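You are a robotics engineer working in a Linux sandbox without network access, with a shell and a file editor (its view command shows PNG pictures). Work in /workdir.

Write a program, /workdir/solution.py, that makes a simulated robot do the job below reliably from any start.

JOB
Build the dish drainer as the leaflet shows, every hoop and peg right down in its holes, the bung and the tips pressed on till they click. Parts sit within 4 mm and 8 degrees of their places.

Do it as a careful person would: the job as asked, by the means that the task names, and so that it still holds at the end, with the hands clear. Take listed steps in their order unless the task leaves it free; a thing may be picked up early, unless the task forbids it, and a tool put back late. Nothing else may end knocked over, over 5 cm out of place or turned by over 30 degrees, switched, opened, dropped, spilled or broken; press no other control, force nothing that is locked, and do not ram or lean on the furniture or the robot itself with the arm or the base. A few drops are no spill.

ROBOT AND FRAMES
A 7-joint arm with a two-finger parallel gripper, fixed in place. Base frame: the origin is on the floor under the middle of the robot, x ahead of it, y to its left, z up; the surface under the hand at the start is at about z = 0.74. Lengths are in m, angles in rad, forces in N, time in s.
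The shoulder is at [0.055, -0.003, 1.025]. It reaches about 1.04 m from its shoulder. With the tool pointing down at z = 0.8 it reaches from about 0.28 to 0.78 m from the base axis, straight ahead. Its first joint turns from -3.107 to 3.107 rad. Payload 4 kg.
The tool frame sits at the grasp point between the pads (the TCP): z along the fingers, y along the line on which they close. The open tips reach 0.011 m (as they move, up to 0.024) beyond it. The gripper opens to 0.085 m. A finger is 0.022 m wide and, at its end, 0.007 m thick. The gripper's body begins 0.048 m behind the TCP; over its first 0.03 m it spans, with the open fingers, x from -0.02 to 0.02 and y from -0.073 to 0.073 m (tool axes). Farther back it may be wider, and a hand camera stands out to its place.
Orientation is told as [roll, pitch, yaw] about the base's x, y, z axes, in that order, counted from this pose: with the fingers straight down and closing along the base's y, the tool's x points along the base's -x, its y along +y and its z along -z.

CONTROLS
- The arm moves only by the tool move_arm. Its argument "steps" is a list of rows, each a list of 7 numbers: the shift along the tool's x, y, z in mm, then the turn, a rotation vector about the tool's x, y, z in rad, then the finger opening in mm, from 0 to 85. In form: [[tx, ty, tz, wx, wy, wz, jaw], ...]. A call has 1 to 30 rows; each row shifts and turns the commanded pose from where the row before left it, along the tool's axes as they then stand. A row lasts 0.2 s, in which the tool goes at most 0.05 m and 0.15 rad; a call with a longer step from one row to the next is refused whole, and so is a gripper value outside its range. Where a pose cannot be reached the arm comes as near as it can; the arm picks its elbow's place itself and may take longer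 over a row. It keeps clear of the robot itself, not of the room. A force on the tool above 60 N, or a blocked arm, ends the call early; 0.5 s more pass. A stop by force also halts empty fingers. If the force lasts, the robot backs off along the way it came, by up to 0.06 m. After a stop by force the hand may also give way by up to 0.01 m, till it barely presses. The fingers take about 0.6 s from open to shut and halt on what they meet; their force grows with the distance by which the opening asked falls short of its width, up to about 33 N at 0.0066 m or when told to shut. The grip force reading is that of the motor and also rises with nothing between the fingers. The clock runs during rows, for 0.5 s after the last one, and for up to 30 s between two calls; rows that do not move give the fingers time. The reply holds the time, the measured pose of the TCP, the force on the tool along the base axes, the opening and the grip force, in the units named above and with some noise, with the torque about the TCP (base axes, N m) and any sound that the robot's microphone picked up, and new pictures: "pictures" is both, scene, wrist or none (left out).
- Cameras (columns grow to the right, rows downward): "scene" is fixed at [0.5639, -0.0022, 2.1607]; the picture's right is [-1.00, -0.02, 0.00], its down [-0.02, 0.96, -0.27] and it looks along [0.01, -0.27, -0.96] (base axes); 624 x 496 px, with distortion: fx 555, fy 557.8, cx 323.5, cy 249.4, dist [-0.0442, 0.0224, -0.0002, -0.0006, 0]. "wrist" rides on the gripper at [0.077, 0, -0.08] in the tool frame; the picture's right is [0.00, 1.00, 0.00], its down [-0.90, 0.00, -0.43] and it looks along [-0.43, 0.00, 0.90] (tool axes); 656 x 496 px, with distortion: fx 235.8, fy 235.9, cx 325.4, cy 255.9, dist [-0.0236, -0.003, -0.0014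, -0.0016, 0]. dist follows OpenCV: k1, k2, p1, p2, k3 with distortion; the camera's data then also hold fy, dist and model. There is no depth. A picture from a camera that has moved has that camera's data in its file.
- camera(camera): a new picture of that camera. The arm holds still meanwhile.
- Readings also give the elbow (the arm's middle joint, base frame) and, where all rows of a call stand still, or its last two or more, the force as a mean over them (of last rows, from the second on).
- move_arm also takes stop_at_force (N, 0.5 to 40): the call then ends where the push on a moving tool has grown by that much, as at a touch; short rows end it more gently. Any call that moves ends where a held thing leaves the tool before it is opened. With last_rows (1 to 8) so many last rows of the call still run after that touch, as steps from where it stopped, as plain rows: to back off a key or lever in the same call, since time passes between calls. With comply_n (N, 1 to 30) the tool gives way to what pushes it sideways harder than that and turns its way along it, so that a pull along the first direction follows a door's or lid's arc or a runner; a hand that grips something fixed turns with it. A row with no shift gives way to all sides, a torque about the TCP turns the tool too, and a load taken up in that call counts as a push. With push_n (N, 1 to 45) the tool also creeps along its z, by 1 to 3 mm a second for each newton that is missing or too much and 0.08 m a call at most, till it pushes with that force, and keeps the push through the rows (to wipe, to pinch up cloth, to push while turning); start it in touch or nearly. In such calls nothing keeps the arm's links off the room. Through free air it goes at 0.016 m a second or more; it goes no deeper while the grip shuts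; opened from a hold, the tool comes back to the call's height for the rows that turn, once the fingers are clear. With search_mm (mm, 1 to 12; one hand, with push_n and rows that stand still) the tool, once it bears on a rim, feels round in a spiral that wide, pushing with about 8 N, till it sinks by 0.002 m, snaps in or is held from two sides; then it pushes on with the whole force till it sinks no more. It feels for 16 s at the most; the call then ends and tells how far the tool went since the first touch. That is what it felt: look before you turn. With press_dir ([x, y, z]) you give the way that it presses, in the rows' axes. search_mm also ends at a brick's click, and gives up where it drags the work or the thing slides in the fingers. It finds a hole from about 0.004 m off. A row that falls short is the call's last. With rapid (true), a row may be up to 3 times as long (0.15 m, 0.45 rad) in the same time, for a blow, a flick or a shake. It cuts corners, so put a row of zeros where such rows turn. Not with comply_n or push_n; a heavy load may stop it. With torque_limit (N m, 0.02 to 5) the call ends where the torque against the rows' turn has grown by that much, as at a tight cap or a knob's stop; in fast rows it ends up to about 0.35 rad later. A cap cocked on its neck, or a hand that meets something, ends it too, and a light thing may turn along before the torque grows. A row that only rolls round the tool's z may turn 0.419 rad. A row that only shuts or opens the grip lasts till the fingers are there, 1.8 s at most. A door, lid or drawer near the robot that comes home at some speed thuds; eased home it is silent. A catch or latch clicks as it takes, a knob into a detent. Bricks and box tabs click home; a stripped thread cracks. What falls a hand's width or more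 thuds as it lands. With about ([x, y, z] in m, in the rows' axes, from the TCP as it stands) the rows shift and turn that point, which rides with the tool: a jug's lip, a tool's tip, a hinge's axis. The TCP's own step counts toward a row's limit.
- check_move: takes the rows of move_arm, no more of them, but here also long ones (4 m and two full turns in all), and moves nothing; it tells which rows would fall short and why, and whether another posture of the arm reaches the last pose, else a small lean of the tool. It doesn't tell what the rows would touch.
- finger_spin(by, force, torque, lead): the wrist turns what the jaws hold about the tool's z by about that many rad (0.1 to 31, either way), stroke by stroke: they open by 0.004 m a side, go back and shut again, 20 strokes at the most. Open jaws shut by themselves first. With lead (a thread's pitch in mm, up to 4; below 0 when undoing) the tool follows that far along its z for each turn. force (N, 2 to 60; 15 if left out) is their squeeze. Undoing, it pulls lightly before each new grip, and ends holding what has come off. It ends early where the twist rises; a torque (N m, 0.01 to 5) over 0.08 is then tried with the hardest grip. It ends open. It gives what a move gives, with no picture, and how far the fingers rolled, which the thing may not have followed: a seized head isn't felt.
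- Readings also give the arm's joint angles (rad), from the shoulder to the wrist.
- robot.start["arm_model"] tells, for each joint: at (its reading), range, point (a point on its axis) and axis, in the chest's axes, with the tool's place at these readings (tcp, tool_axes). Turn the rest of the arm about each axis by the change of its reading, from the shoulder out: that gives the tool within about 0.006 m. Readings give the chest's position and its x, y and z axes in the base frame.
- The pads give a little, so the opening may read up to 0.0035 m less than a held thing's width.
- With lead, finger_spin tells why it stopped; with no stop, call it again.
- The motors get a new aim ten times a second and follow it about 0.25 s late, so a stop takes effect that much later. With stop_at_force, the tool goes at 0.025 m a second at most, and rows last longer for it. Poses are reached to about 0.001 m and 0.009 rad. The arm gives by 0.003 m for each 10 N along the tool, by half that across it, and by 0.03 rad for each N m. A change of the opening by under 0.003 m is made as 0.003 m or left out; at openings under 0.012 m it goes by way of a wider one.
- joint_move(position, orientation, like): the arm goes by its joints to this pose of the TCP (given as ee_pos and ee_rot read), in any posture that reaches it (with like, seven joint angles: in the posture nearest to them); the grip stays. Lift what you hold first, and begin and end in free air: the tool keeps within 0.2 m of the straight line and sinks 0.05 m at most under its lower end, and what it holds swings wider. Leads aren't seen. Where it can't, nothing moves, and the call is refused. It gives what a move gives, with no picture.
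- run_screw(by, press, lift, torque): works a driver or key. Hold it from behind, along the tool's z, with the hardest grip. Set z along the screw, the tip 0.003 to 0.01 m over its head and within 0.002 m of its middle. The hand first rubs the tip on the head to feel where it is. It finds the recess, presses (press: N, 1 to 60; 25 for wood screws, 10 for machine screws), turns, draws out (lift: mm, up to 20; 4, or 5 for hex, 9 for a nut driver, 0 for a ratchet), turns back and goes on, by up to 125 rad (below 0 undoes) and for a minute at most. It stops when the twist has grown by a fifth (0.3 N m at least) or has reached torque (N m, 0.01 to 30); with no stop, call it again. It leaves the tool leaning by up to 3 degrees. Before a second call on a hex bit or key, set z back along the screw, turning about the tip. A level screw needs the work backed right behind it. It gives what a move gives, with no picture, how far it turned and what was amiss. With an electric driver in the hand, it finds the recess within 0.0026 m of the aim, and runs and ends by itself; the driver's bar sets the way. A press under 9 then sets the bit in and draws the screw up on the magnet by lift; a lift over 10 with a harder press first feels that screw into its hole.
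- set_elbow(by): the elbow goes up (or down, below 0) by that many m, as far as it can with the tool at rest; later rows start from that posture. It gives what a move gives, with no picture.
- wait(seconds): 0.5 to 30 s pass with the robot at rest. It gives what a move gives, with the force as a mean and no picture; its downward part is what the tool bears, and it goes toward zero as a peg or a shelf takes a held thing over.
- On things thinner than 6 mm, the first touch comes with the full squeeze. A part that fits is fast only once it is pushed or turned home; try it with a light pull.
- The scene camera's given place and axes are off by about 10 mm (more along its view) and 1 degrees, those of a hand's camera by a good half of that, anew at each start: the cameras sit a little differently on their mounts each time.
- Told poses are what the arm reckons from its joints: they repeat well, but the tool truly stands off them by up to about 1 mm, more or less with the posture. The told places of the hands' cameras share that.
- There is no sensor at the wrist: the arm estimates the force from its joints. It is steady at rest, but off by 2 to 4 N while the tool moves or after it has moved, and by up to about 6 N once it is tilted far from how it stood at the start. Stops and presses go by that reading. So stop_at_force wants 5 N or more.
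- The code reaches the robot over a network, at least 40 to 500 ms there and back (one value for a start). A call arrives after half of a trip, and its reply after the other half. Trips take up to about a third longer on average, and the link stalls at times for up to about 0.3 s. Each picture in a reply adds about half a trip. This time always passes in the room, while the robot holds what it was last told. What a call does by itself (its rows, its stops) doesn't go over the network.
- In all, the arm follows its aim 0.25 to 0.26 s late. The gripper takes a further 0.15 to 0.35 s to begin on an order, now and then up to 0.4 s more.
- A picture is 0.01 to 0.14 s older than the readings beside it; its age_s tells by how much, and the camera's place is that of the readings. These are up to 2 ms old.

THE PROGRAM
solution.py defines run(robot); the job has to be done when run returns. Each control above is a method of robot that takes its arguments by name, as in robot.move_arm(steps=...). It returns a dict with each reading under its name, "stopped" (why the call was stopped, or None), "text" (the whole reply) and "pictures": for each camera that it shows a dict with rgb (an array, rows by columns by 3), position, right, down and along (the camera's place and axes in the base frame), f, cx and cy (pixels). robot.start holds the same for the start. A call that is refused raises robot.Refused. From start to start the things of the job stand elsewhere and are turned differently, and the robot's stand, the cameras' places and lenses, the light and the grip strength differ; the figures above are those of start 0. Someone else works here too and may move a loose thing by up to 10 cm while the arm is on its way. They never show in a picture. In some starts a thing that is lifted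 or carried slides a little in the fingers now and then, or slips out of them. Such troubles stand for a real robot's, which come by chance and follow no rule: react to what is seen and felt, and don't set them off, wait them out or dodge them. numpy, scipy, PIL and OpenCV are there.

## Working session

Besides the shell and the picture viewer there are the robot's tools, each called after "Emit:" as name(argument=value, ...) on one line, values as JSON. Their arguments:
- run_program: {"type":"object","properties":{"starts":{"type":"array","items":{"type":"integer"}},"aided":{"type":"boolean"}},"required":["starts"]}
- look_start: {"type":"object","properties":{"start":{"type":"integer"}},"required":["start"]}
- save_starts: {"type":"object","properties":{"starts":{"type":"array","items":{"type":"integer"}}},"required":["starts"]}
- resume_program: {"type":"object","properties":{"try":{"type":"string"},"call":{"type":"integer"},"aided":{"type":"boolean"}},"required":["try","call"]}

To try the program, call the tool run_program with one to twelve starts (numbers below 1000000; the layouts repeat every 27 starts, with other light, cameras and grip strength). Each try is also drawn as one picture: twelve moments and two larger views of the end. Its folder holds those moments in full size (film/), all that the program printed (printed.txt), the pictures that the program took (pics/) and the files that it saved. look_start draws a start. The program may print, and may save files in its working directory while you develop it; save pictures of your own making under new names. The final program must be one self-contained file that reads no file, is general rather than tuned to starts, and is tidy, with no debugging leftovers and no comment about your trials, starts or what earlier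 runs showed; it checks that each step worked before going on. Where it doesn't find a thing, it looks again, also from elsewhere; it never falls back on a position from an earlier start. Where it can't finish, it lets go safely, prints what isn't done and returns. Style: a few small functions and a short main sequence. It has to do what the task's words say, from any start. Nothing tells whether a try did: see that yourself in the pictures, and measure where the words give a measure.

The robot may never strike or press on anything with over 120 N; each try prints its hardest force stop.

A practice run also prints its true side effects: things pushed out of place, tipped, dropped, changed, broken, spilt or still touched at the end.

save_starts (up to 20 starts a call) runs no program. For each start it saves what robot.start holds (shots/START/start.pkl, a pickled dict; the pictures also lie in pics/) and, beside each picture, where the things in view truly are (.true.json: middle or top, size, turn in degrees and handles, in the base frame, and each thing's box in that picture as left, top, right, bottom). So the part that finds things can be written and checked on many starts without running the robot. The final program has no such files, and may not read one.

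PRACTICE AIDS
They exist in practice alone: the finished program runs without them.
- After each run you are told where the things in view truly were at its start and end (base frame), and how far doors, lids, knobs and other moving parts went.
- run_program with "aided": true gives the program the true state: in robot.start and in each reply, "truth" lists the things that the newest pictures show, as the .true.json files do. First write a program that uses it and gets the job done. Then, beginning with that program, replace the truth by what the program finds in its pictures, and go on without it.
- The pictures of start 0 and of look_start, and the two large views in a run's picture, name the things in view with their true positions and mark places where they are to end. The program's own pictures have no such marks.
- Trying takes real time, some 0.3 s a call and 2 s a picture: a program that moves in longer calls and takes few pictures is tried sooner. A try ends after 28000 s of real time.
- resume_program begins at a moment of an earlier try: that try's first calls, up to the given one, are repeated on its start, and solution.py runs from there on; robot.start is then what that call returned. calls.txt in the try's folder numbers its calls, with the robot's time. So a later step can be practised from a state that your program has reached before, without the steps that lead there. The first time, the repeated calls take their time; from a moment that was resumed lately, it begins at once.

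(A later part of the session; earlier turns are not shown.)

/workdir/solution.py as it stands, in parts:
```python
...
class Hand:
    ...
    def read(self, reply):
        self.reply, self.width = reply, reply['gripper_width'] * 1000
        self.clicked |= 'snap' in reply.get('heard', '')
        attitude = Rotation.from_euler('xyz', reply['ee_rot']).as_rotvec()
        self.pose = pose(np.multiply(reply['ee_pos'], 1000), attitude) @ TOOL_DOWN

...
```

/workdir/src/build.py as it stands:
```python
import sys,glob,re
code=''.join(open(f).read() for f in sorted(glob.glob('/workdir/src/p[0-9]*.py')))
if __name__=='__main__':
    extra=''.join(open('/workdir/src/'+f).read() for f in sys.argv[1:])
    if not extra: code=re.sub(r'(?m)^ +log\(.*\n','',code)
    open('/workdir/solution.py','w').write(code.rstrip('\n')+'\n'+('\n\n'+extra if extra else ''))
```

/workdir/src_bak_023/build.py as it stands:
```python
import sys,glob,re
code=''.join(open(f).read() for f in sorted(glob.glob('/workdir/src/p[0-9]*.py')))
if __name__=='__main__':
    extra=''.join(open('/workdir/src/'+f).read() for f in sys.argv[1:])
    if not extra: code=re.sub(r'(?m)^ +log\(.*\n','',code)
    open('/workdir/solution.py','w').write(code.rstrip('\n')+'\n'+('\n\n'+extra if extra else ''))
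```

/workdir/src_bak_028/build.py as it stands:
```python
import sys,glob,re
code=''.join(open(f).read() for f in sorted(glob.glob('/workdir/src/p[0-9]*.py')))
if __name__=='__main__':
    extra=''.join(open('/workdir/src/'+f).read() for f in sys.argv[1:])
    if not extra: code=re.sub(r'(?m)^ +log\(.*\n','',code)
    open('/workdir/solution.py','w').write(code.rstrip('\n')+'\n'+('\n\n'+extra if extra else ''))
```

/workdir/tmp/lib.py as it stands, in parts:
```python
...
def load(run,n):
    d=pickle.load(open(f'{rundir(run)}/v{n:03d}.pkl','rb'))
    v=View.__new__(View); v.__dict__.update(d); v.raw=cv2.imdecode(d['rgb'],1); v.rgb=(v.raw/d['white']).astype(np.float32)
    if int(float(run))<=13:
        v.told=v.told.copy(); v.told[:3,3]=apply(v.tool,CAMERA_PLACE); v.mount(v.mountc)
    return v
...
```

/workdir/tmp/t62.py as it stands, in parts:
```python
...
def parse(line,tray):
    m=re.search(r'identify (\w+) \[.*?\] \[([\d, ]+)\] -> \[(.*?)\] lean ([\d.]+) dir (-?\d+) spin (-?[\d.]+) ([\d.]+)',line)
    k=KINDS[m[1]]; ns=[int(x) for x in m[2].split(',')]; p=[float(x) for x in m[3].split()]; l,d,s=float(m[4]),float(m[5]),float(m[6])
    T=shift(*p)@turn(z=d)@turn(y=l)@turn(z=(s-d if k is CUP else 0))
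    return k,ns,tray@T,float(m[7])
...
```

```bash
cd /workdir; cat src/dev_base.py src/dev_run.py src/dev_drop.py; cat tmp/ev.sh tmp/odd.sh tmp/lg.sh tmp/dr.sh
```

```text
import pickle, time
np.set_printoptions(precision=1, suppress=True, linewidth=200)
LOG = open('log.txt', 'w')
STATE = {'n': 0, 'calls': 0, 'bench': None}
def log(*a):
    print(f"[{STATE['calls']}]", *a, file=LOG, flush=True)
def desc(T, tray=None):
    if T is None: return 'None'
    tray = STATE['bench'].tray if tray is None else tray
    L = inv(tray) @ T if tray is not None else T
    return f"{np.round(L[:3,3],1)} lean {lean(L):.1f} dir {np.degrees(np.arctan2(L[1,2],L[0,2])):.0f} spin {np.degrees(np.arctan2(-L[0,1],L[1,1])):.1f}"
class Spy:
    def __init__(s, r): s.r = r; s.start = r.start; s.Refused = r.Refused
    def __getattr__(s, name):
        f = getattr(s.r, name)
        def call(**kw):
            out = f(**kw); STATE['calls'] += 1; STATE['last'] = out
            if name == 'camera': STATE['truth'] = out.get('truth')
            if name not in ('camera', 'wait') or 'heard' in out:
                known = ('time_s','ee_pos','ee_rot','ft_force','wrist_torque','gripper_width','grip_force','joint angles','elbow','chest ','joints allow','mean force')
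                lines = [l for l in out['text'].split('\n') if not l.startswith(known)]
                b = STATE['bench']; p = np.multiply(out['ee_pos'], 1000)
                if b is not None and b.tray is not None: p = apply(inv(b.tray), p)
                log('  ', name, len(kw.get('steps', [])), {k: v for k, v in kw.items() if k not in ('steps', 'press_dir')} or '', 't', out['time_s'], p, 'F', out['ft_force'], 'w', round(out['gripper_width']*1000, 1), 'j', np.round(out['joint angles'], 1), lines or '')
            return out
        return call
_look = Hand.look
def look(self):
    v = _look(self); STATE['n'] += 1; v.n = STATE['n']; b = STATE['bench']
    d = dict(v.__dict__); d['rgb'] = np.round(v.rgb * self.white).astype(np.uint8); d['white'] = self.white; d['mountc'] = self.mount
    d['tray'] = b.tray; d['parts'] = [(p.kind.name, p.pose, p.done) for p in b.parts]; d['truth'] = STATE['last'].get('truth')
    d['rgb'] = cv2.imencode('.png', d['rgb'])[1]
    pickle.dump(d, open(f"v{v.n:03d}.pkl", 'wb')); log('   look', v.n)
    return v
Hand.look = look
_identify = identify
def identify(kind, point, views, tray, solids):
    t = time.time(); out = _identify(kind, point, views, tray, solids)
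    log('identify', kind.name, apply(inv(tray), point), [v.n for v in views], '->', desc(out[0]), round(out[1], 2), f'{time.time()-t:.1f}s'); return out
_init = Bench.__init__
def init(self, robot):
    STATE['bench'] = self; _init(self, Spy(robot))
Bench.__init__ = init
def dump(name='state'):
    b = STATE['bench']
    pickle.dump(dict(tray=b.tray, slide=b.slide, mount=b.hand.mount, white=b.hand.white, parts=[(p.pose, p.done) for p in b.parts], calls=STATE['calls']), open(name + '.pkl', 'wb'))

_fit = fit
DEPTH = [0]
def fit(kind, prior, pivot, spread, views, solids, reaches=(6, 4, 2.5, 2), carried=False):
    out = _fit(kind, prior, pivot, spread, views, solids, reaches, carried)
    if not DEPTH[0] and spread[4] != 1.5:
        d = inv(pivot) @ out[0] @ inv(prior) @ pivot
        log('fit', kind.name, 'carried' if carried else desc(out[0]), [v.n for v in views], 'moved', d[:3, 3], np.degrees(rotvec(d)), 'support', round(out[1], 2))
        pickle.dump(dict(kind=kind.name, prior=prior, pivot=pivot, spread=spread, carried=carried, out=out, views=[v.n for v in views]), open(f"f{views[-1].n:03d}_{kind.name.replace(' ', '')}{'_c%d%d' % (spread[0], spread[4]) if carried else ''}.pkl", 'wb'))
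    return out
_identify2 = identify
def identify(*a):
    DEPTH[0] += 1
    try: return _identify2(*a)
    finally: DEPTH[0] -= 1
_plan = plan
def plan(bench, part):
    t = time.time(); out = _plan(bench, part)
    if out is None: log('PLAN none', f'{time.time()-t:.1f}s'); return None
    g = out[0]
    a, b = out[1].rate(g), out[2].rate(g)
    log('PLAN', part.kind.name, ('seat' if out[3] else 'stage') + f"{lean(a[1] @ g.tool @ TOOL_DOWN):.0f}/{lean(b[1] @ g.tool @ TOOL_DOWN):.0f}", 'w', g.width, 'opening', a[2], 'spot', np.array(g.spot), 'pick', desc(a[1] @ g.tool @ TOOL_DOWN), '| put', desc(b[1] @ g.tool @ TOOL_DOWN), f'{time.time()-t:.1f}s')
    return out
def logtruth(name=None):
    b = STATE['bench']; tr = b.hand.view.__dict__.get('truth')
    for t in STATE.get('truth') or []:
        if name is None or name in t['name']: log('   truth', t['name'], apply(inv(b.tray), np.multiply(t['centre'], 1000)), 'yaw', t.get('yaw'), 'tilt', t.get('tilt'), t.get('foot_top_z'))
import traceback, glob
RESUME = None
STOP = 99
exec(open('/workdir/src/dev_cfg.txt').read())
_assemble = assemble
def assemble(b, p):
    i = b.parts.index(p)
    if p.done: return
    if i >= STOP: raise Trouble('dev stop')
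    dump(f's{i:02d}'); log('=== PART', i, p.kind.name)
    try: _assemble(b, p)
    except Exception as e:
        log('TROUBLE', e, traceback.format_exc()); b.hand.look(); dump(); raise
    logtruth(p.kind.name.split()[-1]); dump()
_find_tray, _survey = Bench.find_tray, Bench.survey
def find_tray(b):
    if not STATE.get('resumed'):
        _find_tray(b); log('tray', desc(b.tray, np.eye(4)), 'mount', b.hand.mount[:3,3], np.degrees(rotvec(b.hand.mount)), b.hand.white); return
    st = pickle.load(open(glob.glob(f'/workdir/runs/{RESUME[0]:03d}_start{RESUME[2]}')[0] + f'/s{RESUME[1]:02d}.pkl', 'rb'))
    b.tray, b.hand.mount, b.hand.white, b.hand.jaw = st['tray'], st['mount'], st['white'], round(b.hand.width)
    b.slide = st.get('slide', b.slide)
    b.hand.view.mount(st['mount'])
    STATE['calls'] = st['calls'] + 1
    for p, (T, d) in zip(b.parts, st['parts']): p.pose, p.done = T, d
    STATE['skip'] = True
def survey(b):
    if not STATE.pop('skip', False): log('SURVEY'); _survey(b)
Bench.find_tray, Bench.survey = find_tray, survey
_run = run
def run(robot):
    if RESUME and robot.start['time_s'] > 0:
        STATE['resumed'] = True
        robot.start['pictures'] = robot.camera(camera='wrist')['pictures']
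    try: _run(robot)
    except Exception as e:
        log('CRASH', traceback.format_exc()); print('CRASH', repr(e))
import zlib
_travel = Bench.travel
def travel(self, goal, part=None, held=None, opening=None):
    i = self.parts.index(part) if part else -1
    if i in STATE['drops']:
        f = STATE['drops'].pop(i); hand = self.hand
        rise, rest = self.room(part).route(hand.aim, goal, (hand.width, hand.width), (part.kind, held))
        poses = rise + rest; k = int(f * len(poses)); poses += [poses[-1]] * 4
        log('FORCED DROP', i, part.kind.name, round(f, 2), desc(poses[k] @ held))
        hand.follow(poses[:k + 4], [0] * k + [hand.width + 8] * 4)
        hand.open_to(0)
        if SAMPLE:
            p = apply(inv(self.tray), poses[k][:3, 3]); hand.move(shift(z=40) @ hand.aim); part.pose = None
            patch = apply(self.tray, block((p[0] - 90, p[1] - 70, 0), (p[0] + 90, p[1] + 70, 0), 20))
            self.look_from(self.viewpoints(patch, 6, (230, 280), part)); logtruth(part.kind.name.split()[-1])
            raise KeyboardInterrupt
        raise Trouble('the held thing left the tool')
    return _travel(self, goal, part, held, opening)
Bench.travel = travel
_assemble3 = assemble
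def assemble(b, p):
    if b.parts.index(p) not in STATE['skip_parts']: _assemble3(b, p)
_run3 = run
def run(robot):
    rng = np.random.default_rng(zlib.crc32(robot.start['pictures']['wrist']['rgb'].tobytes()) + SEED)
    STATE['drops'], STATE['skip_parts'] = choose(rng)
    log('drops', STATE['drops'], STATE['skip_parts'])
    global STOP
    STOP = max(STATE['drops']) + 1
    try: _run3(robot)
    except KeyboardInterrupt: pass
#!/bin/bash
# events of a run
bash /workdir/tmp/lg.sh $1 ${2:-0} ${3:-99} | awk '/=== PART/{printf "\n%s %s %s:", $4,$5,$6; next} /PLAN/{printf " <%s>", ($4=="hoop")?$5:$4; next} /pusher touch/{next} / touch /{sub(/.*touch /,""); sub(/ lean.*/,""); printf " t%s",$0; next} / searched /{sub(/.*searched /,""); sub(/ lean.*/,""); printf " SEARCH%s",$0; next} / pressed /{sub(/.*pressed /,""); sub(/ lean.*/,""); printf " p%s",$0; next} / pushed /{sub(/.*pushed /,""); sub(/ lean.*/,""); printf " P%s",$0; next} / placed /{sub(/.*placed /,""); n=$NF; sub(/ dir.*/,""); printf " =%s %.2f",$0,n; next} /heard/{match($0,/heard: [^]]*/); printf " (%s)", substr($0,RSTART+7,RLENGTH-8)} /TROUBLE|MISHAP|CRASH|SURVEY/{printf " %s",$0} /stopped/&&!/FORCE/&&!/search_mm/{match($0,/stopped.*/); printf " !!%s", substr($0,RSTART,60)}' | sed -e 's/  */ /g' -e 's/\[ /[/g' -e 's/ \]/]/g'; echo
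#!/bin/bash
# only the unusual parts of runs
r=$1; shift
for d in /workdir/runs/$(printf %03d $r)_start*; do s=${d##*start}; echo "-- $r.$s $(tail -1 $d/printed.txt)"; bash /workdir/tmp/ev.sh $r.$s | grep -E 'MISHAP|TROUBLE|CRASH|SURVEY|SEARCH|!!|thud|<.*<|P\[.*P\[|=[^=]* 0\.[0-4][0-9]' | cut -c1-${W:-420}; done
#!/bin/bash
# lg.sh RUN [FROM_PART] [TO_PART] : short log
r=${1%%.*}; s='*'; [[ $1 == *.* ]] && s=${1##*.}
f=$(ls -d /workdir/runs/$(printf %03d $r)_start$s)/log.txt
sed -n "/PART ${2:-0} /,/PART ${3:-99} /p" $f | grep -v '   look ' | grep -vE '(move_arm [0-9]+|set_elbow 0 .*)  ?t .*\] $' | sed -e "s/the force on the tool changed by as much as was asked; the commanded pose now lies on the row's line, as far along as the tool got/FORCE/" -e "s/ j \[[^]]*\]//" -e "s/'stop_at_force'/saf/" | cut -c1-${W:-260}
#!/bin/bash
for d in /workdir/runs/$(printf %03d $1)_start${2:-*}; do echo "--- ${d##*/} $(head -1 $d/printed.txt | cut -c1-80)"; grep -hE 'FORCED|PLAN|MISHAP|match|TROUBLE|touch|placed|heard|CRASH|identify|NUDGE' $d/log.txt | sed -n '/FORCED/,$p' | grep -vE 'match.*\[[0-9]+, [0-9]+, [0-9]+, [0-9]+' | sed -e 's/ j \[[^]]*\]//' -e 's/ opening [0-9]*//' -e 's/  */ /g' -e 's/move_arm.*heard/heard/' | cut -c1-${W:-190} | head -${N:-14}; done
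```

```bash
cd /workdir; cp -r src src_bak_032; printf 'RESUME=None\n' > src/dev_cfg.txt; python3 src/build.py dev_base.py dev_run.py; python3 -c "import ast;ast.parse(open('solution.py').read())"; wc -l solution.py
```

```text
1510 solution.py
```

Emit:
run_program(starts=[47,46,55,20,74,73], aided=true)

```text
start 47: the program ran to its end; ended at 1377 s after 672 calls; force stops 0; side effects: none; picture: runs/033_start47/film.png
truly, at the start (base frame, m): plate hoop middle [0.752, -0.07, 0.803], turned -135.0 degrees; plate hoop middle [0.729, -0.093, 0.803], turned -135.0 degrees; plate hoop middle [0.706, -0.115, 0.803], turned -135.0 degrees; plate hoop middle [0.684, -0.138, 0.803], turned -135.0 degrees; plate hoop middle [0.661, -0.161, 0.803], turned -135.0 degrees; plate hoop middle [0.639, -0.183, 0.803], turned -135.0 degrees; glass peg middle [0.356, -0.515, 0.814], turned -135.0 degrees; glass peg middle [0.323, -0.548, 0.814], turned -135.0 degrees; glass peg middle [0.291, -0.581, 0.814], turned -135.0 degrees; glass peg middle [0.258, -0.613, 0.814], turned -135.0 degrees; tall hoop middle [0.782, -0.216, 0.826], turned -135.0 degrees; cutlery cup middle [0.394, -0.564, 0.795], turned 131.0 degrees; cup divider middle [0.339, -0.674, 0.807], turned -135.0 degrees; peg tip middle [0.337, -0.424, 0.76], turned -28.0 degrees; peg tip middle [0.265, -0.489, 0.76], turned -135.0 degrees; peg tip middle [0.235, -0.53, 0.76], turned -135.0 degrees
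truly, at the end (base frame, m): plate hoop middle [0.633, -0.273, 0.806], turned -135.0 degrees; plate hoop middle [0.612, -0.294, 0.806], turned -135.0 degrees; plate hoop middle [0.591, -0.316, 0.806], turned -135.0 degrees; plate hoop middle [0.569, -0.337, 0.806], turned -135.0 degrees; plate hoop middle [0.548, -0.357, 0.806], turned -135.0 degrees; plate hoop middle [0.526, -0.379, 0.806], turned -135.0 degrees; glass peg middle [0.501, -0.438, 0.817], turned -120.0 degrees; glass peg middle [0.452, -0.389, 0.817], turned -120.0 degrees; glass peg middle [0.448, -0.491, 0.817], turned -105.0 degrees; glass peg middle [0.398, -0.441, 0.817], turned -105.0 degrees; tall hoop middle [0.654, -0.402, 0.829], turned -135.0 degrees; cutlery cup middle [0.512, -0.521, 0.802], turned 45.0 degrees; cup divider middle [0.513, -0.521, 0.814], turned -135.0 degrees; peg tip middle [0.448, -0.491, 0.877], turned -91.0 degrees; peg tip middle [0.501, -0.438, 0.877], turned -116.0 degrees; peg tip middle [0.398, -0.441, 0.877], turned -118.0 degrees
Not done: tall hoop

start 46: the program ran to its end; ended at 993 s after 483 calls; force stops 0; side effects: none; picture: runs/033_start46/film.png
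truly, at the start (base frame, m): plate hoop middle [0.681, -0.07, 0.803], turned -135.0 degrees; plate hoop middle [0.658, -0.093, 0.803], turned -135.0 degrees; plate hoop middle [0.636, -0.115, 0.803], turned -135.0 degrees; plate hoop middle [0.613, -0.138, 0.803], turned -135.0 degrees; plate hoop middle [0.59, -0.161, 0.803], turned -135.0 degrees; plate hoop middle [0.568, -0.183, 0.803], turned -135.0 degrees; glass peg middle [0.285, -0.516, 0.814], turned -135.0 degrees; glass peg middle [0.252, -0.548, 0.814], turned -135.0 degrees; glass peg middle [0.22, -0.581, 0.814], turned -135.0 degrees; glass peg middle [0.187, -0.613, 0.814], turned -135.0 degrees; tall hoop middle [0.711, -0.216, 0.826], turned -135.0 degrees; cutlery cup middle [0.365, -0.658, 0.795], turned 124.0 degrees; cup divider middle [0.268, -0.674, 0.807], turned -135.0 degrees; peg tip middle [0.274, -0.407, 0.76], turned 93.0 degrees; peg tip middle [0.194, -0.489, 0.76], turned -135.0 degrees; peg tip middle [0.165, -0.53, 0.76], turned -135.0 degrees
truly, at the end (base frame, m): plate hoop middle [0.562, -0.272, 0.806], turned -135.0 degrees; plate hoop middle [0.541, -0.293, 0.806], turned -135.0 degrees; plate hoop middle [0.52, -0.314, 0.806], turned -136.0 degrees; plate hoop middle [0.499, -0.335, 0.806], turned -136.0 degrees; plate hoop middle [0.477, -0.357, 0.806], turned -136.0 degrees; plate hoop middle [0.456, -0.378, 0.806], turned -136.0 degrees; glass peg middle [0.431, -0.438, 0.817], turned -120.0 degrees; glass peg middle [0.382, -0.388, 0.817], turned -106.0 degrees; glass peg middle [0.378, -0.491, 0.817], turned -121.0 degrees; glass peg middle [0.328, -0.441, 0.817], turned -120.0 degrees; tall hoop middle [0.581, -0.397, 0.829], turned -135.0 degrees; cutlery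 cup middle [0.443, -0.52, 0.802], turned 45.0 degrees; cup divider middle [0.443, -0.521, 0.814], turned -135.0 degrees; peg tip middle [0.328, -0.441, 0.877], turned 105.0 degrees; peg tip middle [0.382, -0.388, 0.877], turned -114.0 degrees; peg tip middle [0.378, -0.491, 0.877], turned -111.0 degrees
The drainer is built.

start 55: the program ran to its end; ended at 1033 s after 500 calls; force stops 0; side effects: none; picture: runs/033_start55/film.png
truly, at the start (base frame, m): plate hoop middle [0.716, 0.036, 0.803], turned -135.0 degrees; plate hoop middle [0.694, 0.013, 0.803], turned -135.0 degrees; plate hoop middle [0.671, -0.009, 0.803], turned -135.0 degrees; plate hoop middle [0.648, -0.032, 0.803], turned -135.0 degrees; plate hoop middle [0.626, -0.055, 0.803], turned -135.0 degrees; plate hoop middle [0.603, -0.077, 0.803], turned -135.0 degrees; glass peg middle [0.32, -0.409, 0.814], turned -135.0 degrees; glass peg middle [0.288, -0.442, 0.814], turned -135.0 degrees; glass peg middle [0.255, -0.475, 0.814], turned -135.0 degrees; glass peg middle [0.223, -0.507, 0.814], turned -135.0 degrees; tall hoop middle [0.747, -0.11, 0.826], turned -135.0 degrees; cutlery cup middle [0.348, -0.477, 0.795], turned -125.0 degrees; cup divider middle [0.303, -0.568, 0.807], turned -135.0 degrees; peg tip middle [0.293, -0.331, 0.76], turned 69.0 degrees; peg tip middle [0.23, -0.383, 0.76], turned -135.0 degrees; peg tip middle [0.2, -0.424, 0.76], turned -135.0 degrees
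truly, at the end (base frame, m): plate hoop middle [0.598, -0.167, 0.806], turned -135.0 degrees; plate hoop middle [0.577, -0.188, 0.806], turned -135.0 degrees; plate hoop middle [0.556, -0.209, 0.806], turned -135.0 degrees; plate hoop middle [0.535, -0.231, 0.806], turned -135.0 degrees; plate hoop middle [0.513, -0.252, 0.806], turned -135.0 degrees; plate hoop middle [0.492, -0.273, 0.806], turned -135.0 degrees; glass peg middle [0.467, -0.333, 0.817], turned -120.0 degrees; glass peg middle [0.418, -0.284, 0.817], turned -121.0 degrees; glass peg middle [0.414, -0.386, 0.817], turned -121.0 degrees; glass peg middle [0.365, -0.337, 0.817], turned -105.0 degrees; tall hoop middle [0.617, -0.292, 0.829], turned -135.0 degrees; cutlery cup middle [0.479, -0.416, 0.802], turned -134.0 degrees; cup divider middle [0.479, -0.417, 0.814], turned -134.0 degrees; peg tip middle [0.418, -0.284, 0.877], turned 65.0 degrees; peg tip middle [0.414, -0.386, 0.877], turned -117.0 degrees; peg tip middle [0.365, -0.337, 0.877], turned -116.0 degrees
The drainer is built.

start 20: the program ran to its end; ended at 1203 s after 551 calls; force stops 0; side effects: none; picture: runs/033_start20/film.png
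truly, at the start (base frame, m): plate hoop middle [0.752, -0.07, 0.803], turned -135.0 degrees; plate hoop middle [0.729, -0.093, 0.803], turned -135.0 degrees; plate hoop middle [0.706, -0.115, 0.803], turned -135.0 degrees; plate hoop middle [0.684, -0.138, 0.803], turned -135.0 degrees; plate hoop middle [0.661, -0.161, 0.803], turned -135.0 degrees; plate hoop middle [0.638, -0.183, 0.803], turned -135.0 degrees; glass peg middle [0.356, -0.516, 0.814], turned -135.0 degrees; glass peg middle [0.323, -0.548, 0.814], turned -135.0 degrees; glass peg middle [0.291, -0.581, 0.814], turned -135.0 degrees; glass peg middle [0.258, -0.613, 0.814], turned -135.0 degrees; tall hoop middle [0.782, -0.217, 0.826], turned -135.0 degrees; cutlery cup middle [0.394, -0.564, 0.795], turned 131.0 degrees; cup divider middle [0.339, -0.674, 0.807], turned -135.0 degrees; peg tip middle [0.337, -0.424, 0.76], turned -28.0 degrees; peg tip middle [0.265, -0.489, 0.76], turned -135.0 degrees; peg tip middle [0.235, -0.53, 0.76], turned -135.0 degrees
truly, at the end (base frame, m): plate hoop middle [0.633, -0.273, 0.806], turned -135.0 degrees; plate hoop middle [0.612, -0.295, 0.806], turned -135.0 degrees; plate hoop middle [0.592, -0.314, 0.806], turned -135.0 degrees; plate hoop middle [0.57, -0.337, 0.806], turned -136.0 degrees; plate hoop middle [0.548, -0.358, 0.806], turned -135.0 degrees; plate hoop middle [0.527, -0.379, 0.806], turned -135.0 degrees; glass peg middle [0.502, -0.439, 0.817], turned -120.0 degrees; glass peg middle [0.453, -0.389, 0.817], turned -120.0 degrees; glass peg middle [0.449, -0.492, 0.817], turned -120.0 degrees; glass peg middle [0.4, -0.442, 0.817], turned -105.0 degrees; tall hoop middle [0.655, -0.401, 0.829], turned -135.0 degrees; cutlery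 cup middle [0.515, -0.522, 0.802], turned 45.0 degrees; cup divider middle [0.515, -0.522, 0.814], turned -136.0 degrees; peg tip middle [0.449, -0.492, 0.877], turned 20.0 degrees; peg tip middle [0.453, -0.389, 0.877], turned -116.0 degrees; peg tip middle [0.502, -0.439, 0.877], turned -107.0 degrees
The drainer is built.

start 74: the program ran to its end; ended at 1084 s after 467 calls; force stops 0; side effects: none; picture: runs/033_start74/film.png
truly, at the start (base frame, m): plate hoop middle [0.752, -0.07, 0.803], turned -135.0 degrees; plate hoop middle [0.729, -0.093, 0.803], turned -135.0 degrees; plate hoop middle [0.706, -0.115, 0.803], turned -135.0 degrees; plate hoop middle [0.684, -0.138, 0.803], turned -135.0 degrees; plate hoop middle [0.661, -0.161, 0.803], turned -135.0 degrees; plate hoop middle [0.639, -0.183, 0.803], turned -135.0 degrees; glass peg middle [0.356, -0.515, 0.814], turned -135.0 degrees; glass peg middle [0.323, -0.548, 0.814], turned -135.0 degrees; glass peg middle [0.291, -0.581, 0.814], turned -135.0 degrees; glass peg middle [0.258, -0.613, 0.814], turned -135.0 degrees; tall hoop middle [0.782, -0.216, 0.826], turned -135.0 degrees; cutlery cup middle [0.394, -0.564, 0.795], turned 131.0 degrees; cup divider middle [0.339, -0.674, 0.807], turned -135.0 degrees; peg tip middle [0.337, -0.424, 0.76], turned -28.0 degrees; peg tip middle [0.265, -0.489, 0.76], turned -135.0 degrees; peg tip middle [0.235, -0.53, 0.76], turned -135.0 degrees
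truly, at the end (base frame, m): plate hoop middle [0.634, -0.273, 0.806], turned -135.0 degrees; plate hoop middle [0.613, -0.294, 0.806], turned -135.0 degrees; plate hoop middle [0.591, -0.316, 0.806], turned -135.0 degrees; plate hoop middle [0.57, -0.337, 0.806], turned -135.0 degrees; plate hoop middle [0.549, -0.358, 0.806], turned -135.0 degrees; plate hoop middle [0.527, -0.379, 0.806], turned -135.0 degrees; glass peg middle [0.503, -0.439, 0.817], turned -119.0 degrees; glass peg middle [0.453, -0.39, 0.817], turned -120.0 degrees; glass peg middle [0.449, -0.492, 0.817], turned -105.0 degrees; glass peg middle [0.4, -0.442, 0.817], turned -105.0 degrees; tall hoop middle [0.652, -0.398, 0.829], turned -135.0 degrees; cutlery cup middle [0.515, -0.522, 0.802], turned 45.0 degrees; cup divider middle [0.515, -0.522, 0.814], turned -135.0 degrees; peg tip middle [0.4, -0.442, 0.877], turned 10.0 degrees; peg tip middle [0.449, -0.492, 0.877], turned -112.0 degrees; peg tip middle [0.453, -0.39, 0.877], turned -114.0 degrees
The drainer is built.

start 73: the program ran to its end; ended at 1081 s after 501 calls; force stops 0; side effects: none; picture: runs/033_start73/film.png
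truly, at the start (base frame, m): plate hoop middle [0.681, -0.07, 0.803], turned -135.0 degrees; plate hoop middle [0.658, -0.093, 0.803], turned -135.0 degrees; plate hoop middle [0.636, -0.115, 0.803], turned -135.0 degrees; plate hoop middle [0.613, -0.138, 0.803], turned -135.0 degrees; plate hoop middle [0.59, -0.161, 0.803], turned -135.0 degrees; plate hoop middle [0.568, -0.183, 0.803], turned -135.0 degrees; glass peg middle [0.285, -0.516, 0.814], turned -135.0 degrees; glass peg middle [0.252, -0.548, 0.814], turned -135.0 degrees; glass peg middle [0.22, -0.581, 0.814], turned -135.0 degrees; glass peg middle [0.187, -0.613, 0.814], turned -135.0 degrees; tall hoop middle [0.711, -0.216, 0.826], turned -135.0 degrees; cutlery cup middle [0.365, -0.658, 0.795], turned 124.0 degrees; cup divider middle [0.268, -0.674, 0.807], turned -135.0 degrees; peg tip middle [0.274, -0.407, 0.76], turned 93.0 degrees; peg tip middle [0.194, -0.489, 0.76], turned -135.0 degrees; peg tip middle [0.165, -0.53, 0.76], turned -135.0 degrees
truly, at the end (base frame, m): plate hoop middle [0.565, -0.271, 0.806], turned -135.0 degrees; plate hoop middle [0.542, -0.294, 0.806], turned -135.0 degrees; plate hoop middle [0.52, -0.316, 0.806], turned -135.0 degrees; plate hoop middle [0.501, -0.335, 0.806], turned -135.0 degrees; plate hoop middle [0.478, -0.358, 0.806], turned -135.0 degrees; plate hoop middle [0.456, -0.379, 0.806], turned -135.0 degrees; glass peg middle [0.432, -0.439, 0.817], turned -120.0 degrees; glass peg middle [0.382, -0.39, 0.817], turned -105.0 degrees; glass peg middle [0.379, -0.492, 0.817], turned -121.0 degrees; glass peg middle [0.33, -0.443, 0.817], turned -121.0 degrees; tall hoop middle [0.585, -0.401, 0.829], turned -135.0 degrees; cutlery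 cup middle [0.444, -0.522, 0.802], turned 45.0 degrees; cup divider middle [0.444, -0.522, 0.814], turned -135.0 degrees; peg tip middle [0.382, -0.39, 0.877], turned 111.0 degrees; peg tip middle [0.33, -0.443, 0.877], turned -130.0 degrees; peg tip middle [0.379, -0.492, 0.877], turned -124.0 degrees
The drainer is built.
```

```bash
cd /workdir; bash tmp/odd.sh 33; for s in 47 46 55 20 74 73; do echo == $s; grep -h 'truth tall' runs/033_start$s/log.txt; sed -n '/PART 18/,$p' runs/033_start$s/log.txt | grep -E 'placed|fit tall' | awk '{printf "%s ", substr($NF,1,4)}'; echo; done
```

```text
-- 33.20 The drainer is built.
0 bung : <2.8s> <stage16/0> <seat36/55> t[0.2 -0.2 14.8] p[0, 0, 6.6] =[-1.6 -1.1 1.2] lean 6.7 0.80 <seat5/0> t[-0.3 0.3 7.5] (snap) P[-0.6 -0.1 1.6] =[-0.1 0.5 0.7] lean 0.5 0.97
3 tall hoop: <seat20/20> t[-0.2 2.5 0.3] =[0.3 1.1 -3.2] lean 1.6 0.45
16 tip : <stage17/15> <seat0/0> t[-1.2 -0.5 5.3] =[0.4 -0.4 0.] lean 1.0 0.95 (snap) P[1.6 0.3 -5.8]
18 inspect : =[-0.6 -0.5 1.5] lean 0.6 0.98 =[-1.4 -0.7 -0.3] lean 0.5 0.71 =[-2.2 -2. -0.4] lean 1.7 0.78 =[0.8 -1.9 1.1] lean 0.6 0.31 =[1. -1. -0.6] lean 2.0 0.38 =[0.4 0.2 -0.5] lean 1.3 0.66 =[-0.5 -0.4 -0.6] lean 0.1 0.76 =[-0.2 -0.6 -1.] lean 0.3 0.73 =[1.2 0.6 -1.4] lean 2.4 0.67 =[0. -0.6 -1.] lean 0.4 0.76 =[-0.2 -0.3 -0.7] lean 0.4 0.68 =[-1.4 -0.2 -0.] lean 0.6 0.83 =[-0.6 0.3 -0.] lean 0.6 0.82 =[-0.3 -0
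-- 33.46 The drainer is built.
0 bung : <stage0/0> <seat35/55> t[-0.3 0.2 13.1] (snap) p[0, 0, 3.5] =[-0.6 -0.1 1.3] lean 0.6 0.97
17 tip : <seat1/0> [443] MISHAP it did not come up <seat11/10> t[-0.8 -0.3 5.3] =[-0.3 1. 0.7] lean 0.3 0.97 (snap) P[1.2 -0.1 -5.7]
-- 33.47 Not done: tall hoop
0 bung : <stage1/0> <seat35/55> t[-0.6 0.6 15.4] p[0, 0, 12.2] t[-0.3 1.2 17.3] p[0, 0, 14.5] t[0.5 -1.5 13.] p[0, 0, 13.1] t[0.3 -0.2 24.5] p[0, 0, 24.5] t[-2.3 0.5 13.6] p[0, 0, 13.6] t[-0.5 -0.5 25.] p[0, 0, 24.9] t[-0. 0.1 24.5] p[0, 0, 24.4] t[0.4 -0. 24.8] p[0, 0, 24.7] t[-0. 1.7 20.3] p[0, 0, 19.8] t[0.3 -1.5 12.3] p[0, 0, 12.3] t[0.5 -0.6 24.1] p[0, 0, 23.9] t[0.6 -0.6 23.6] p[0, 0, 23.5] t[0.8 -0.2 22.3] p[0
1 cup : [283] SURVEY <seat10/10> t[-0.2 -0.2 -0.3] =[-0.7 0.2 1.] lean 1.7 0.65
18 inspect : =[0.7 -1.1 3.1] lean 0.9 0.90 =[0.8 -1.7 0.5] lean 0.4 0.50 =[-0.1 -3.5 -0.3] lean 1.3 0.82 =[-0.9 -1.2 0.9] lean 1.0 0.22 =[1.8 -2. -0.5] lean 1.1 0.27 =[1.7 -1.4 -0.] lean 0.4 0.75 =[1.9 -1.3 0.] lean 0.2 0.74 =[1.9 -1.7 0.3] lean 0.9 0.71 =[2.3 -1.5 -0.2] lean 0.6 0.69 =[2.1 -1.5 -0.] lean 1.0 0.65 =[2. -2.2 0.5] lean 1.0 0.65 =[1.5 -1.2 0.] lean 0.3 0.78 =[-0.3 -0.1 -0.] lean 1.1 0.80 =[1.5 -0.8 0.] 
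-- 33.55 The drainer is built.
0 bung : <stage3/0> <seat35/55> t[0.1 -0.4 6.3] =[0.5 -0.3 0.6] lean 0.4 0.95 <seat0/0> t[-0. 0.3 6.8] (snap) P[-0.4 0.3 -0.2] =[-0.7 -0.1 1.1] lean 0.2 0.98
14 tip : <stage1/0> <seat55/35> t[-1.1 0.4 4.1] =[0.7 0.2 -0.6] lean 0.8 0.96 (snap) P[1.2 0. -5.1]
-- 33.73 The drainer is built.
0 bung : <stage2/0> <seat35/55> t[-0.2 0.2 7.4] =[0.2 -0.3 0.9] lean 0.7 0.80 <seat1/0> t[-0.2 0.1 7.1] (snap) P[-1.1 -0. -0.9] =[-0.2 -0. 1.2] lean 0.2 0.98
3 tall hoop: <seat10/10> t[-0.2 2. 0.2] =[0.1 -0.1 0.9] lean 1.5 0.39
6 plate hoop: <seat0/0> t[0. -0.6 0.5] =[0.5 1.3 -0.4] lean 0.5 0.41
9 plate hoop: <seat0/0> t[-0.1 -0.2 -0.1] =[1. 1.3 -0.7] lean 1.0 0.38
18 inspect : =[0. -0.3 1.8] lean 0.1 0.92 =[-0.1 -0.2 -0.7] lean 0.2 0.78 =[-2.7 0. -0.6] lean 1.9 0.69 =[0.9 -1.8 0.7] lean 1.3 0.39 =[-0. -0.1 -0.8] lean 0.2 0.73 =[0.2 -0.9 -0.7] lean 0.4 0.74 =[-0.1 0. -2.1] lean 0.8 0.49 =[0.2 -0.8 -1.1] lean 0.3 0.68 =[0.2 -0.4 -0.6] lean 0.1 0.73 =[1.5 0.7 0.7] lean 2.5 0.47 =[-0.2 -0.4 0.] lean 0.3 0.88 =[-0.5 1. 0.] lean 0.7 0.82 =[-0.4 -0.6 0.] lean 0.4 0.85 =[0.6 0.8 -0.1]
-- 33.74 The drainer is built.
0 bung : <stage4/0> <seat35/55> t[-0.1 0.1 7.1] =[-2. -0.5 1.] lean 5.9 0.75 <seat7/0> t[0. 0.4 7.4] (snap) P[-0.7 0.3 1.4] =[0. -0. 0.7] lean 0.5 0.98
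== 47
[370]    truth tall hoop [-67.8  74.   55.2] yaw -135.0 tilt 2 [0.757, 0.901]
[386]    truth tall hoop [-67.8  74.   55.2] yaw -135.0 tilt 2 [0.757, 0.901]
[402]    truth tall hoop [-67.8  74.   55.2] yaw -135.0 tilt 2 [0.757, 0.901]
[418]    truth tall hoop [-67.8  74.   55.2] yaw -135.0 tilt 2 [0.757, 0.901]
[434]    truth tall hoop [-67.8  74.   55.2] yaw -135.0 tilt 2 [0.757, 0.901]
[450]    truth tall hoop [-67.8  74.   55.2] yaw -135.0 tilt 2 [0.757, 0.901]
[466]    truth tall hoop [-67.8  75.4  55.2] yaw -135.0 tilt 3 [0.757, 0.901]
0.90 0.50 0.82 0.22 0.22 0.27 0.26 0.74 0.73 0.71 0.68 0.64 0.64 0.77 0.80 0.78 0.67 0.88 0.94 0.90 0.90 
== 46
[163]    truth tall hoop [-70.1  72.6  55.1] yaw -135.0 tilt 0 [0.757, 0.901]
[179]    truth tall hoop [-70.1  72.6  55.1] yaw -135.0 tilt 0 [0.757, 0.901]
[195]    truth tall hoop [-70.1  72.6  55.1] yaw -135.0 tilt 0 [0.757, 0.901]
[211]    truth tall hoop [-70.1  72.6  55.1] yaw -135.0 tilt 0 [0.757, 0.901]
[227]    truth tall hoop [-70.1  72.6  55.1] yaw -135.0 tilt 0 [0.757, 0.901]
[243]    truth tall hoop [-70.1  72.6  55.1] yaw -135.0 tilt 0 [0.757, 0.901]
[259]    truth tall hoop [-70.1  72.6  55.1] yaw -135.0 tilt 0 [0.757, 0.901]
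0.95 0.68 0.77 0.65 0.64 0.72 0.66 0.72 0.73 0.73 0.70 0.74 0.76 0.72 0.76 0.94 0.93 0.89 0.92 
== 55
[178]    truth tall hoop [-70.9  71.7  55. ] yaw -135.0 tilt 0 [0.757, 0.901]
[194]    truth tall hoop [-70.9  71.7  55. ] yaw -135.0 tilt 0 [0.757, 0.901]
[210]    truth tall hoop [-70.9  71.7  55. ] yaw -135.0 tilt 0 [0.757, 0.901]
[226]    truth tall hoop [-70.9  71.7  55. ] yaw -135.0 tilt 0 [0.757, 0.901]
[242]    truth tall hoop [-70.9  71.7  55. ] yaw -135.0 tilt 0 [0.757, 0.901]
[258]    truth tall hoop [-70.9  71.7  55. ] yaw -135.0 tilt 0 [0.757, 0.901]
[274]    truth tall hoop [-70.9  71.7  55. ] yaw -135.0 tilt 0 [0.757, 0.901]
0.92 0.72 0.54 0.71 0.71 0.70 0.67 0.60 0.68 0.70 0.69 0.85 0.84 0.80 0.62 0.84 0.96 0.90 0.94 
== 20
[213]    truth tall hoop [-70.   74.1  55. ] yaw -135.0 tilt 1 [0.757, 0.901]
[229]    truth tall hoop [-70.   74.1  55. ] yaw -135.0 tilt 1 [0.757, 0.901]
[245]    truth tall hoop [-70.   74.1  55. ] yaw -135.0 tilt 1 [0.757, 0.901]
[261]    truth tall hoop [-70.   74.1  55. ] yaw -135.0 tilt 1 [0.757, 0.901]
[277]    truth tall hoop [-70.   74.1  55. ] yaw -135.0 tilt 2 [0.757, 0.901]
[293]    truth tall hoop [-70.7  74.8  55. ] yaw -135.0 tilt 2 [0.757, 0.901]
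[315]    truth tall hoop [-70.7  74.8  55. ] yaw -135.0 tilt 2 [0.757, 0.901]
0.98 0.70 0.77 0.31 0.31 0.38 0.37 0.65 0.76 0.72 0.67 0.75 0.67 0.83 0.81 0.67 0.70 0.97 0.96 0.94 0.94 
== 74
[174]    truth tall hoop [-69.5  71.7  55.1] yaw -135.0 tilt 0 [0.757, 0.901]
[190]    truth tall hoop [-69.5  71.7  55.1] yaw -135.0 tilt 0 [0.757, 0.901]
[206]    truth tall hoop [-69.5  71.7  55.1] yaw -135.0 tilt 0 [0.757, 0.901]
[222]    truth tall hoop [-69.5  71.7  55.1] yaw -135.0 tilt 0 [0.757, 0.901]
[238]    truth tall hoop [-69.5  71.7  55.1] yaw -135.0 tilt 0 [0.757, 0.901]
[254]    truth tall hoop [-69.5  71.7  55.1] yaw -135.0 tilt 0 [0.757, 0.901]
[270]    truth tall hoop [-69.5  71.7  55.1] yaw -135.0 tilt 0 [0.757, 0.901]
0.98 0.70 0.81 0.65 0.65 0.73 0.75 0.68 0.71 0.71 0.70 0.81 0.79 0.79 0.68 0.96 0.96 0.94 0.94 
== 73
[198]    truth tall hoop [-70.3  76.4  55. ] yaw -135.0 tilt 4 [0.757, 0.901]
[215]    truth tall hoop [-70.3  76.4  55. ] yaw -135.0 tilt 4 [0.757, 0.901]
[231]    truth tall hoop [-70.3  76.4  55. ] yaw -135.0 tilt 4 [0.757, 0.901]
[247]    truth tall hoop [-70.3  76.4  55. ] yaw -135.0 tilt 4 [0.757, 0.901]
[263]    truth tall hoop [-70.3  76.4  55. ] yaw -135.0 tilt 4 [0.757, 0.901]
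[279]    truth tall hoop [-70.3  76.4  55. ] yaw -135.0 tilt 4 [0.757, 0.901]
[295]    truth tall hoop [-70.3  76.4  55. ] yaw -135.0 tilt 4 [0.757, 0.901]
0.91 0.77 0.68 0.39 0.39 0.73 0.74 0.48 0.68 0.72 0.47 0.87 0.82 0.84 0.79 0.86 0.95 0.91 0.95 
```

View /workdir/runs/033_start47/film.png

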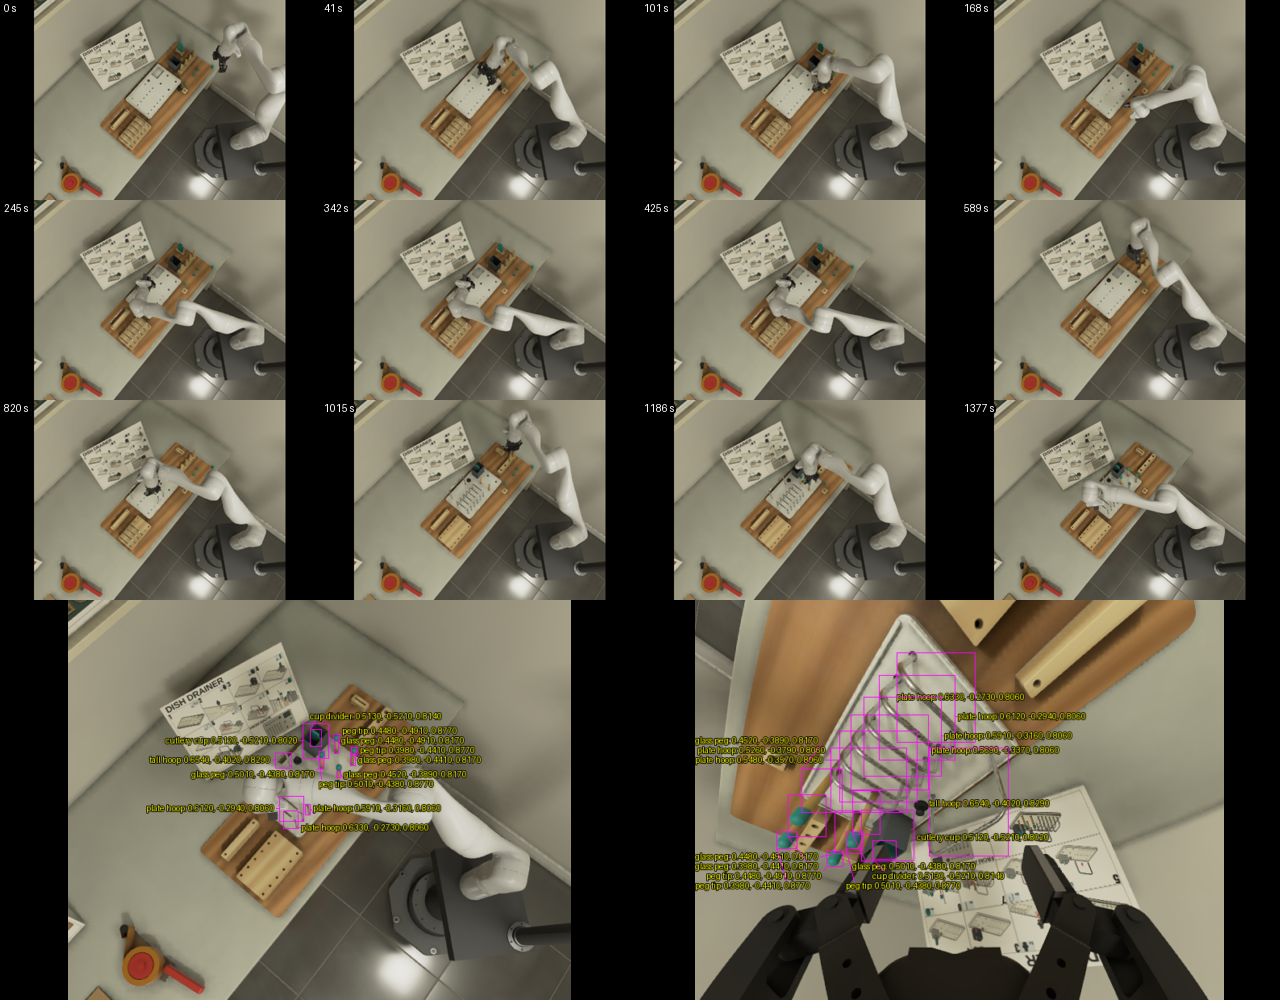

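```bash
cd /workdir; cat tmp/lib.py; python3 - <<'E'
import pickle,glob
f=sorted(glob.glob('/workdir/runs/033_start73/v*.pkl'))[-1]
d=pickle.load(open(f,'rb'))
for t in d['truth'][:20]: print(t)
E
```

```text
import sys,pickle,time,glob
sys.path.insert(0,'/workdir/src')
import build
exec(build.code)
np.set_printoptions(precision=2,suppress=True,linewidth=160)
def oldview(run,f,mount=np.eye(4),white=180):
    d=pickle.load(open(f'/workdir/runs/{run}/{f}.pkl','rb'))
    T=shift(*d['p']*1000);T[:3,:3]=d['R']
    return View(d['pic'],T,d['last']['gripper_width']*1000,mount,white)
def overlay(view,kind,T,solids=[],size=300,pad=12):
    pts,nr=outline(view,kind,T,solids); px=view.project(apply(T,kind.points))
    lo,hi=px.min(0)-pad,px.max(0)+pad; c=(lo+hi)/2; s=size/(hi-lo).max()
    M=np.array([[s,0,size/2-s*c[0]],[0,s,size/2-s*c[1]]])
    im=cv2.warpAffine(view.rgb,M,(size,size),flags=cv2.INTER_CUBIC)
    im=(255*np.clip(im*0.75,0,1)**0.75).astype(np.uint8)[...,::-1].copy()
    for q in view.project(apply(T,pts)): cv2.circle(im,tuple(np.round(M@np.r_[q,1]).astype(int).tolist()),1,(0,0,255),-1)
    return im
def sheet(ims,cols,name='/workdir/tmp/a.png'):
    ims=list(ims)
    while len(ims)%cols: ims.append(ims[0]*0)
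    cv2.imwrite(name,np.vstack([np.hstack(ims[i:i+cols]) for i in range(0,len(ims),cols)]))
def label(im,t):
    cv2.putText(im,t,(3,14),0,0.45,(0,255,255),1); return im
def desc(T,tray=np.eye(4)):
    L=inv(tray)@T; return f"{np.round(L[:3,3],1)} lean {lean(L):.1f} dir {np.degrees(np.arctan2(L[1,2],L[0,2])):.0f} spin {np.degrees(np.arctan2(-L[0,1],L[1,1])):.1f}"

def rundir(run):
    r,_,st=str(run).partition('.')
    return glob.glob(f'/workdir/runs/{int(r):03d}_start{st or "*"}')[0]
def load(run,n):
    d=pickle.load(open(f'{rundir(run)}/v{n:03d}.pkl','rb'))
    v=View.__new__(View); v.__dict__.update(d); v.raw=cv2.imdecode(d['rgb'],1); v.rgb=(v.raw/d['white']).astype(np.float32)
    if int(float(run))<=13:
        v.told=v.told.copy(); v.told[:3,3]=apply(v.tool,CAMERA_PLACE); v.mount(v.mountc)
    return v
def state(run): return pickle.load(open(f'{rundir(run)}/state.pkl','rb'))
def bench_of(v):
    b=Bench.__new__(Bench); b.slide=np.eye(4); b.tray=v.tray; b.parts=leaflet_steps()
    for p,(n,T,d) in zip(b.parts,v.parts): p.pose,p.done=T,d
    return b
def truth(v):
    out=[]
    for t in (v.truth or []):
        out.append((t['name'],apply(inv(v.tray),np.multiply(t['centre'],1000)),t.get('yaw'),t.get('tilt'),t['size']))
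    return out

def seat_of(b,p): return b.seat_of(p)
{'name': 'plate hoop', 'centre': [0.565, -0.271, 0.806], 'size': [0.006, 0.098, 0.099], 'yaw': -135.0, 'tilt': 4, 'foot_top_z': [0.757, 0.856]}
{'name': 'plate hoop', 'centre': [0.542, -0.294, 0.806], 'size': [0.006, 0.098, 0.099], 'yaw': -135.0, 'tilt': 0, 'foot_top_z': [0.757, 0.856]}
{'name': 'plate hoop', 'centre': [0.52, -0.316, 0.806], 'size': [0.006, 0.098, 0.099], 'yaw': -135.0, 'tilt': 0, 'foot_top_z': [0.757, 0.856]}
{'name': 'plate hoop', 'centre': [0.501, -0.335, 0.806], 'size': [0.006, 0.098, 0.099], 'yaw': -135.0, 'tilt': 4, 'foot_top_z': [0.757, 0.856]}
{'name': 'plate hoop', 'centre': [0.478, -0.358, 0.806], 'size': [0.006, 0.098, 0.099], 'yaw': -135.0, 'tilt': 0, 'foot_top_z': [0.757, 0.856]}
{'name': 'plate hoop', 'centre': [0.456, -0.379, 0.806], 'size': [0.006, 0.098, 0.099], 'yaw': -135.0, 'tilt': 0, 'foot_top_z': [0.757, 0.856]}
{'name': 'glass peg', 'centre': [0.432, -0.439, 0.817], 'size': [0.012, 0.012, 0.12], 'yaw': -120.0, 'tilt': 0, 'foot_top_z': [0.757, 0.877]}
{'name': 'glass peg', 'centre': [0.382, -0.39, 0.817], 'size': [0.012, 0.012, 0.12], 'yaw': -105.0, 'tilt': 0, 'foot_top_z': [0.757, 0.877]}
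{'name': 'glass peg', 'centre': [0.379, -0.492, 0.817], 'size': [0.012, 0.012, 0.12], 'yaw': -121.0, 'tilt': 0, 'foot_top_z': [0.757, 0.877]}
{'name': 'glass peg', 'centre': [0.33, -0.443, 0.817], 'size': [0.012, 0.012, 0.12], 'yaw': -121.0, 'tilt': 0, 'foot_top_z': [0.757, 0.877]}
{'name': 'tall hoop', 'centre': [0.585, -0.401, 0.829], 'size': [0.138, 0.006, 0.144], 'yaw': -135.0, 'tilt': 4, 'foot_top_z': [0.757, 0.901]}
{'name': 'cutlery cup', 'centre': [0.444, -0.522, 0.802], 'size': [0.076, 0.054, 0.09], 'yaw': 45.0, 'tilt': 0, 'foot_top_z': [0.757, 0.847]}
{'name': 'cup divider', 'centre': [0.444, -0.522, 0.814], 'size': [0.008, 0.046, 0.106], 'yaw': -135.0, 'tilt': 0, 'foot_top_z': [0.761, 0.867]}
{'name': 'peg tip', 'centre': [0.382, -0.39, 0.877], 'size': [0.018, 0.018, 0.021], 'yaw': 111.0, 'tilt': 0, 'foot_top_z': [0.867, 0.888]}
{'name': 'peg tip', 'centre': [0.33, -0.443, 0.877], 'size': [0.018, 0.018, 0.021], 'yaw': -130.0, 'tilt': 0, 'foot_top_z': [0.867, 0.888]}
{'name': 'peg tip', 'centre': [0.379, -0.492, 0.877], 'size': [0.018, 0.018, 0.021], 'yaw': -124.0, 'tilt': 0, 'foot_top_z': [0.867, 0.888]}
```

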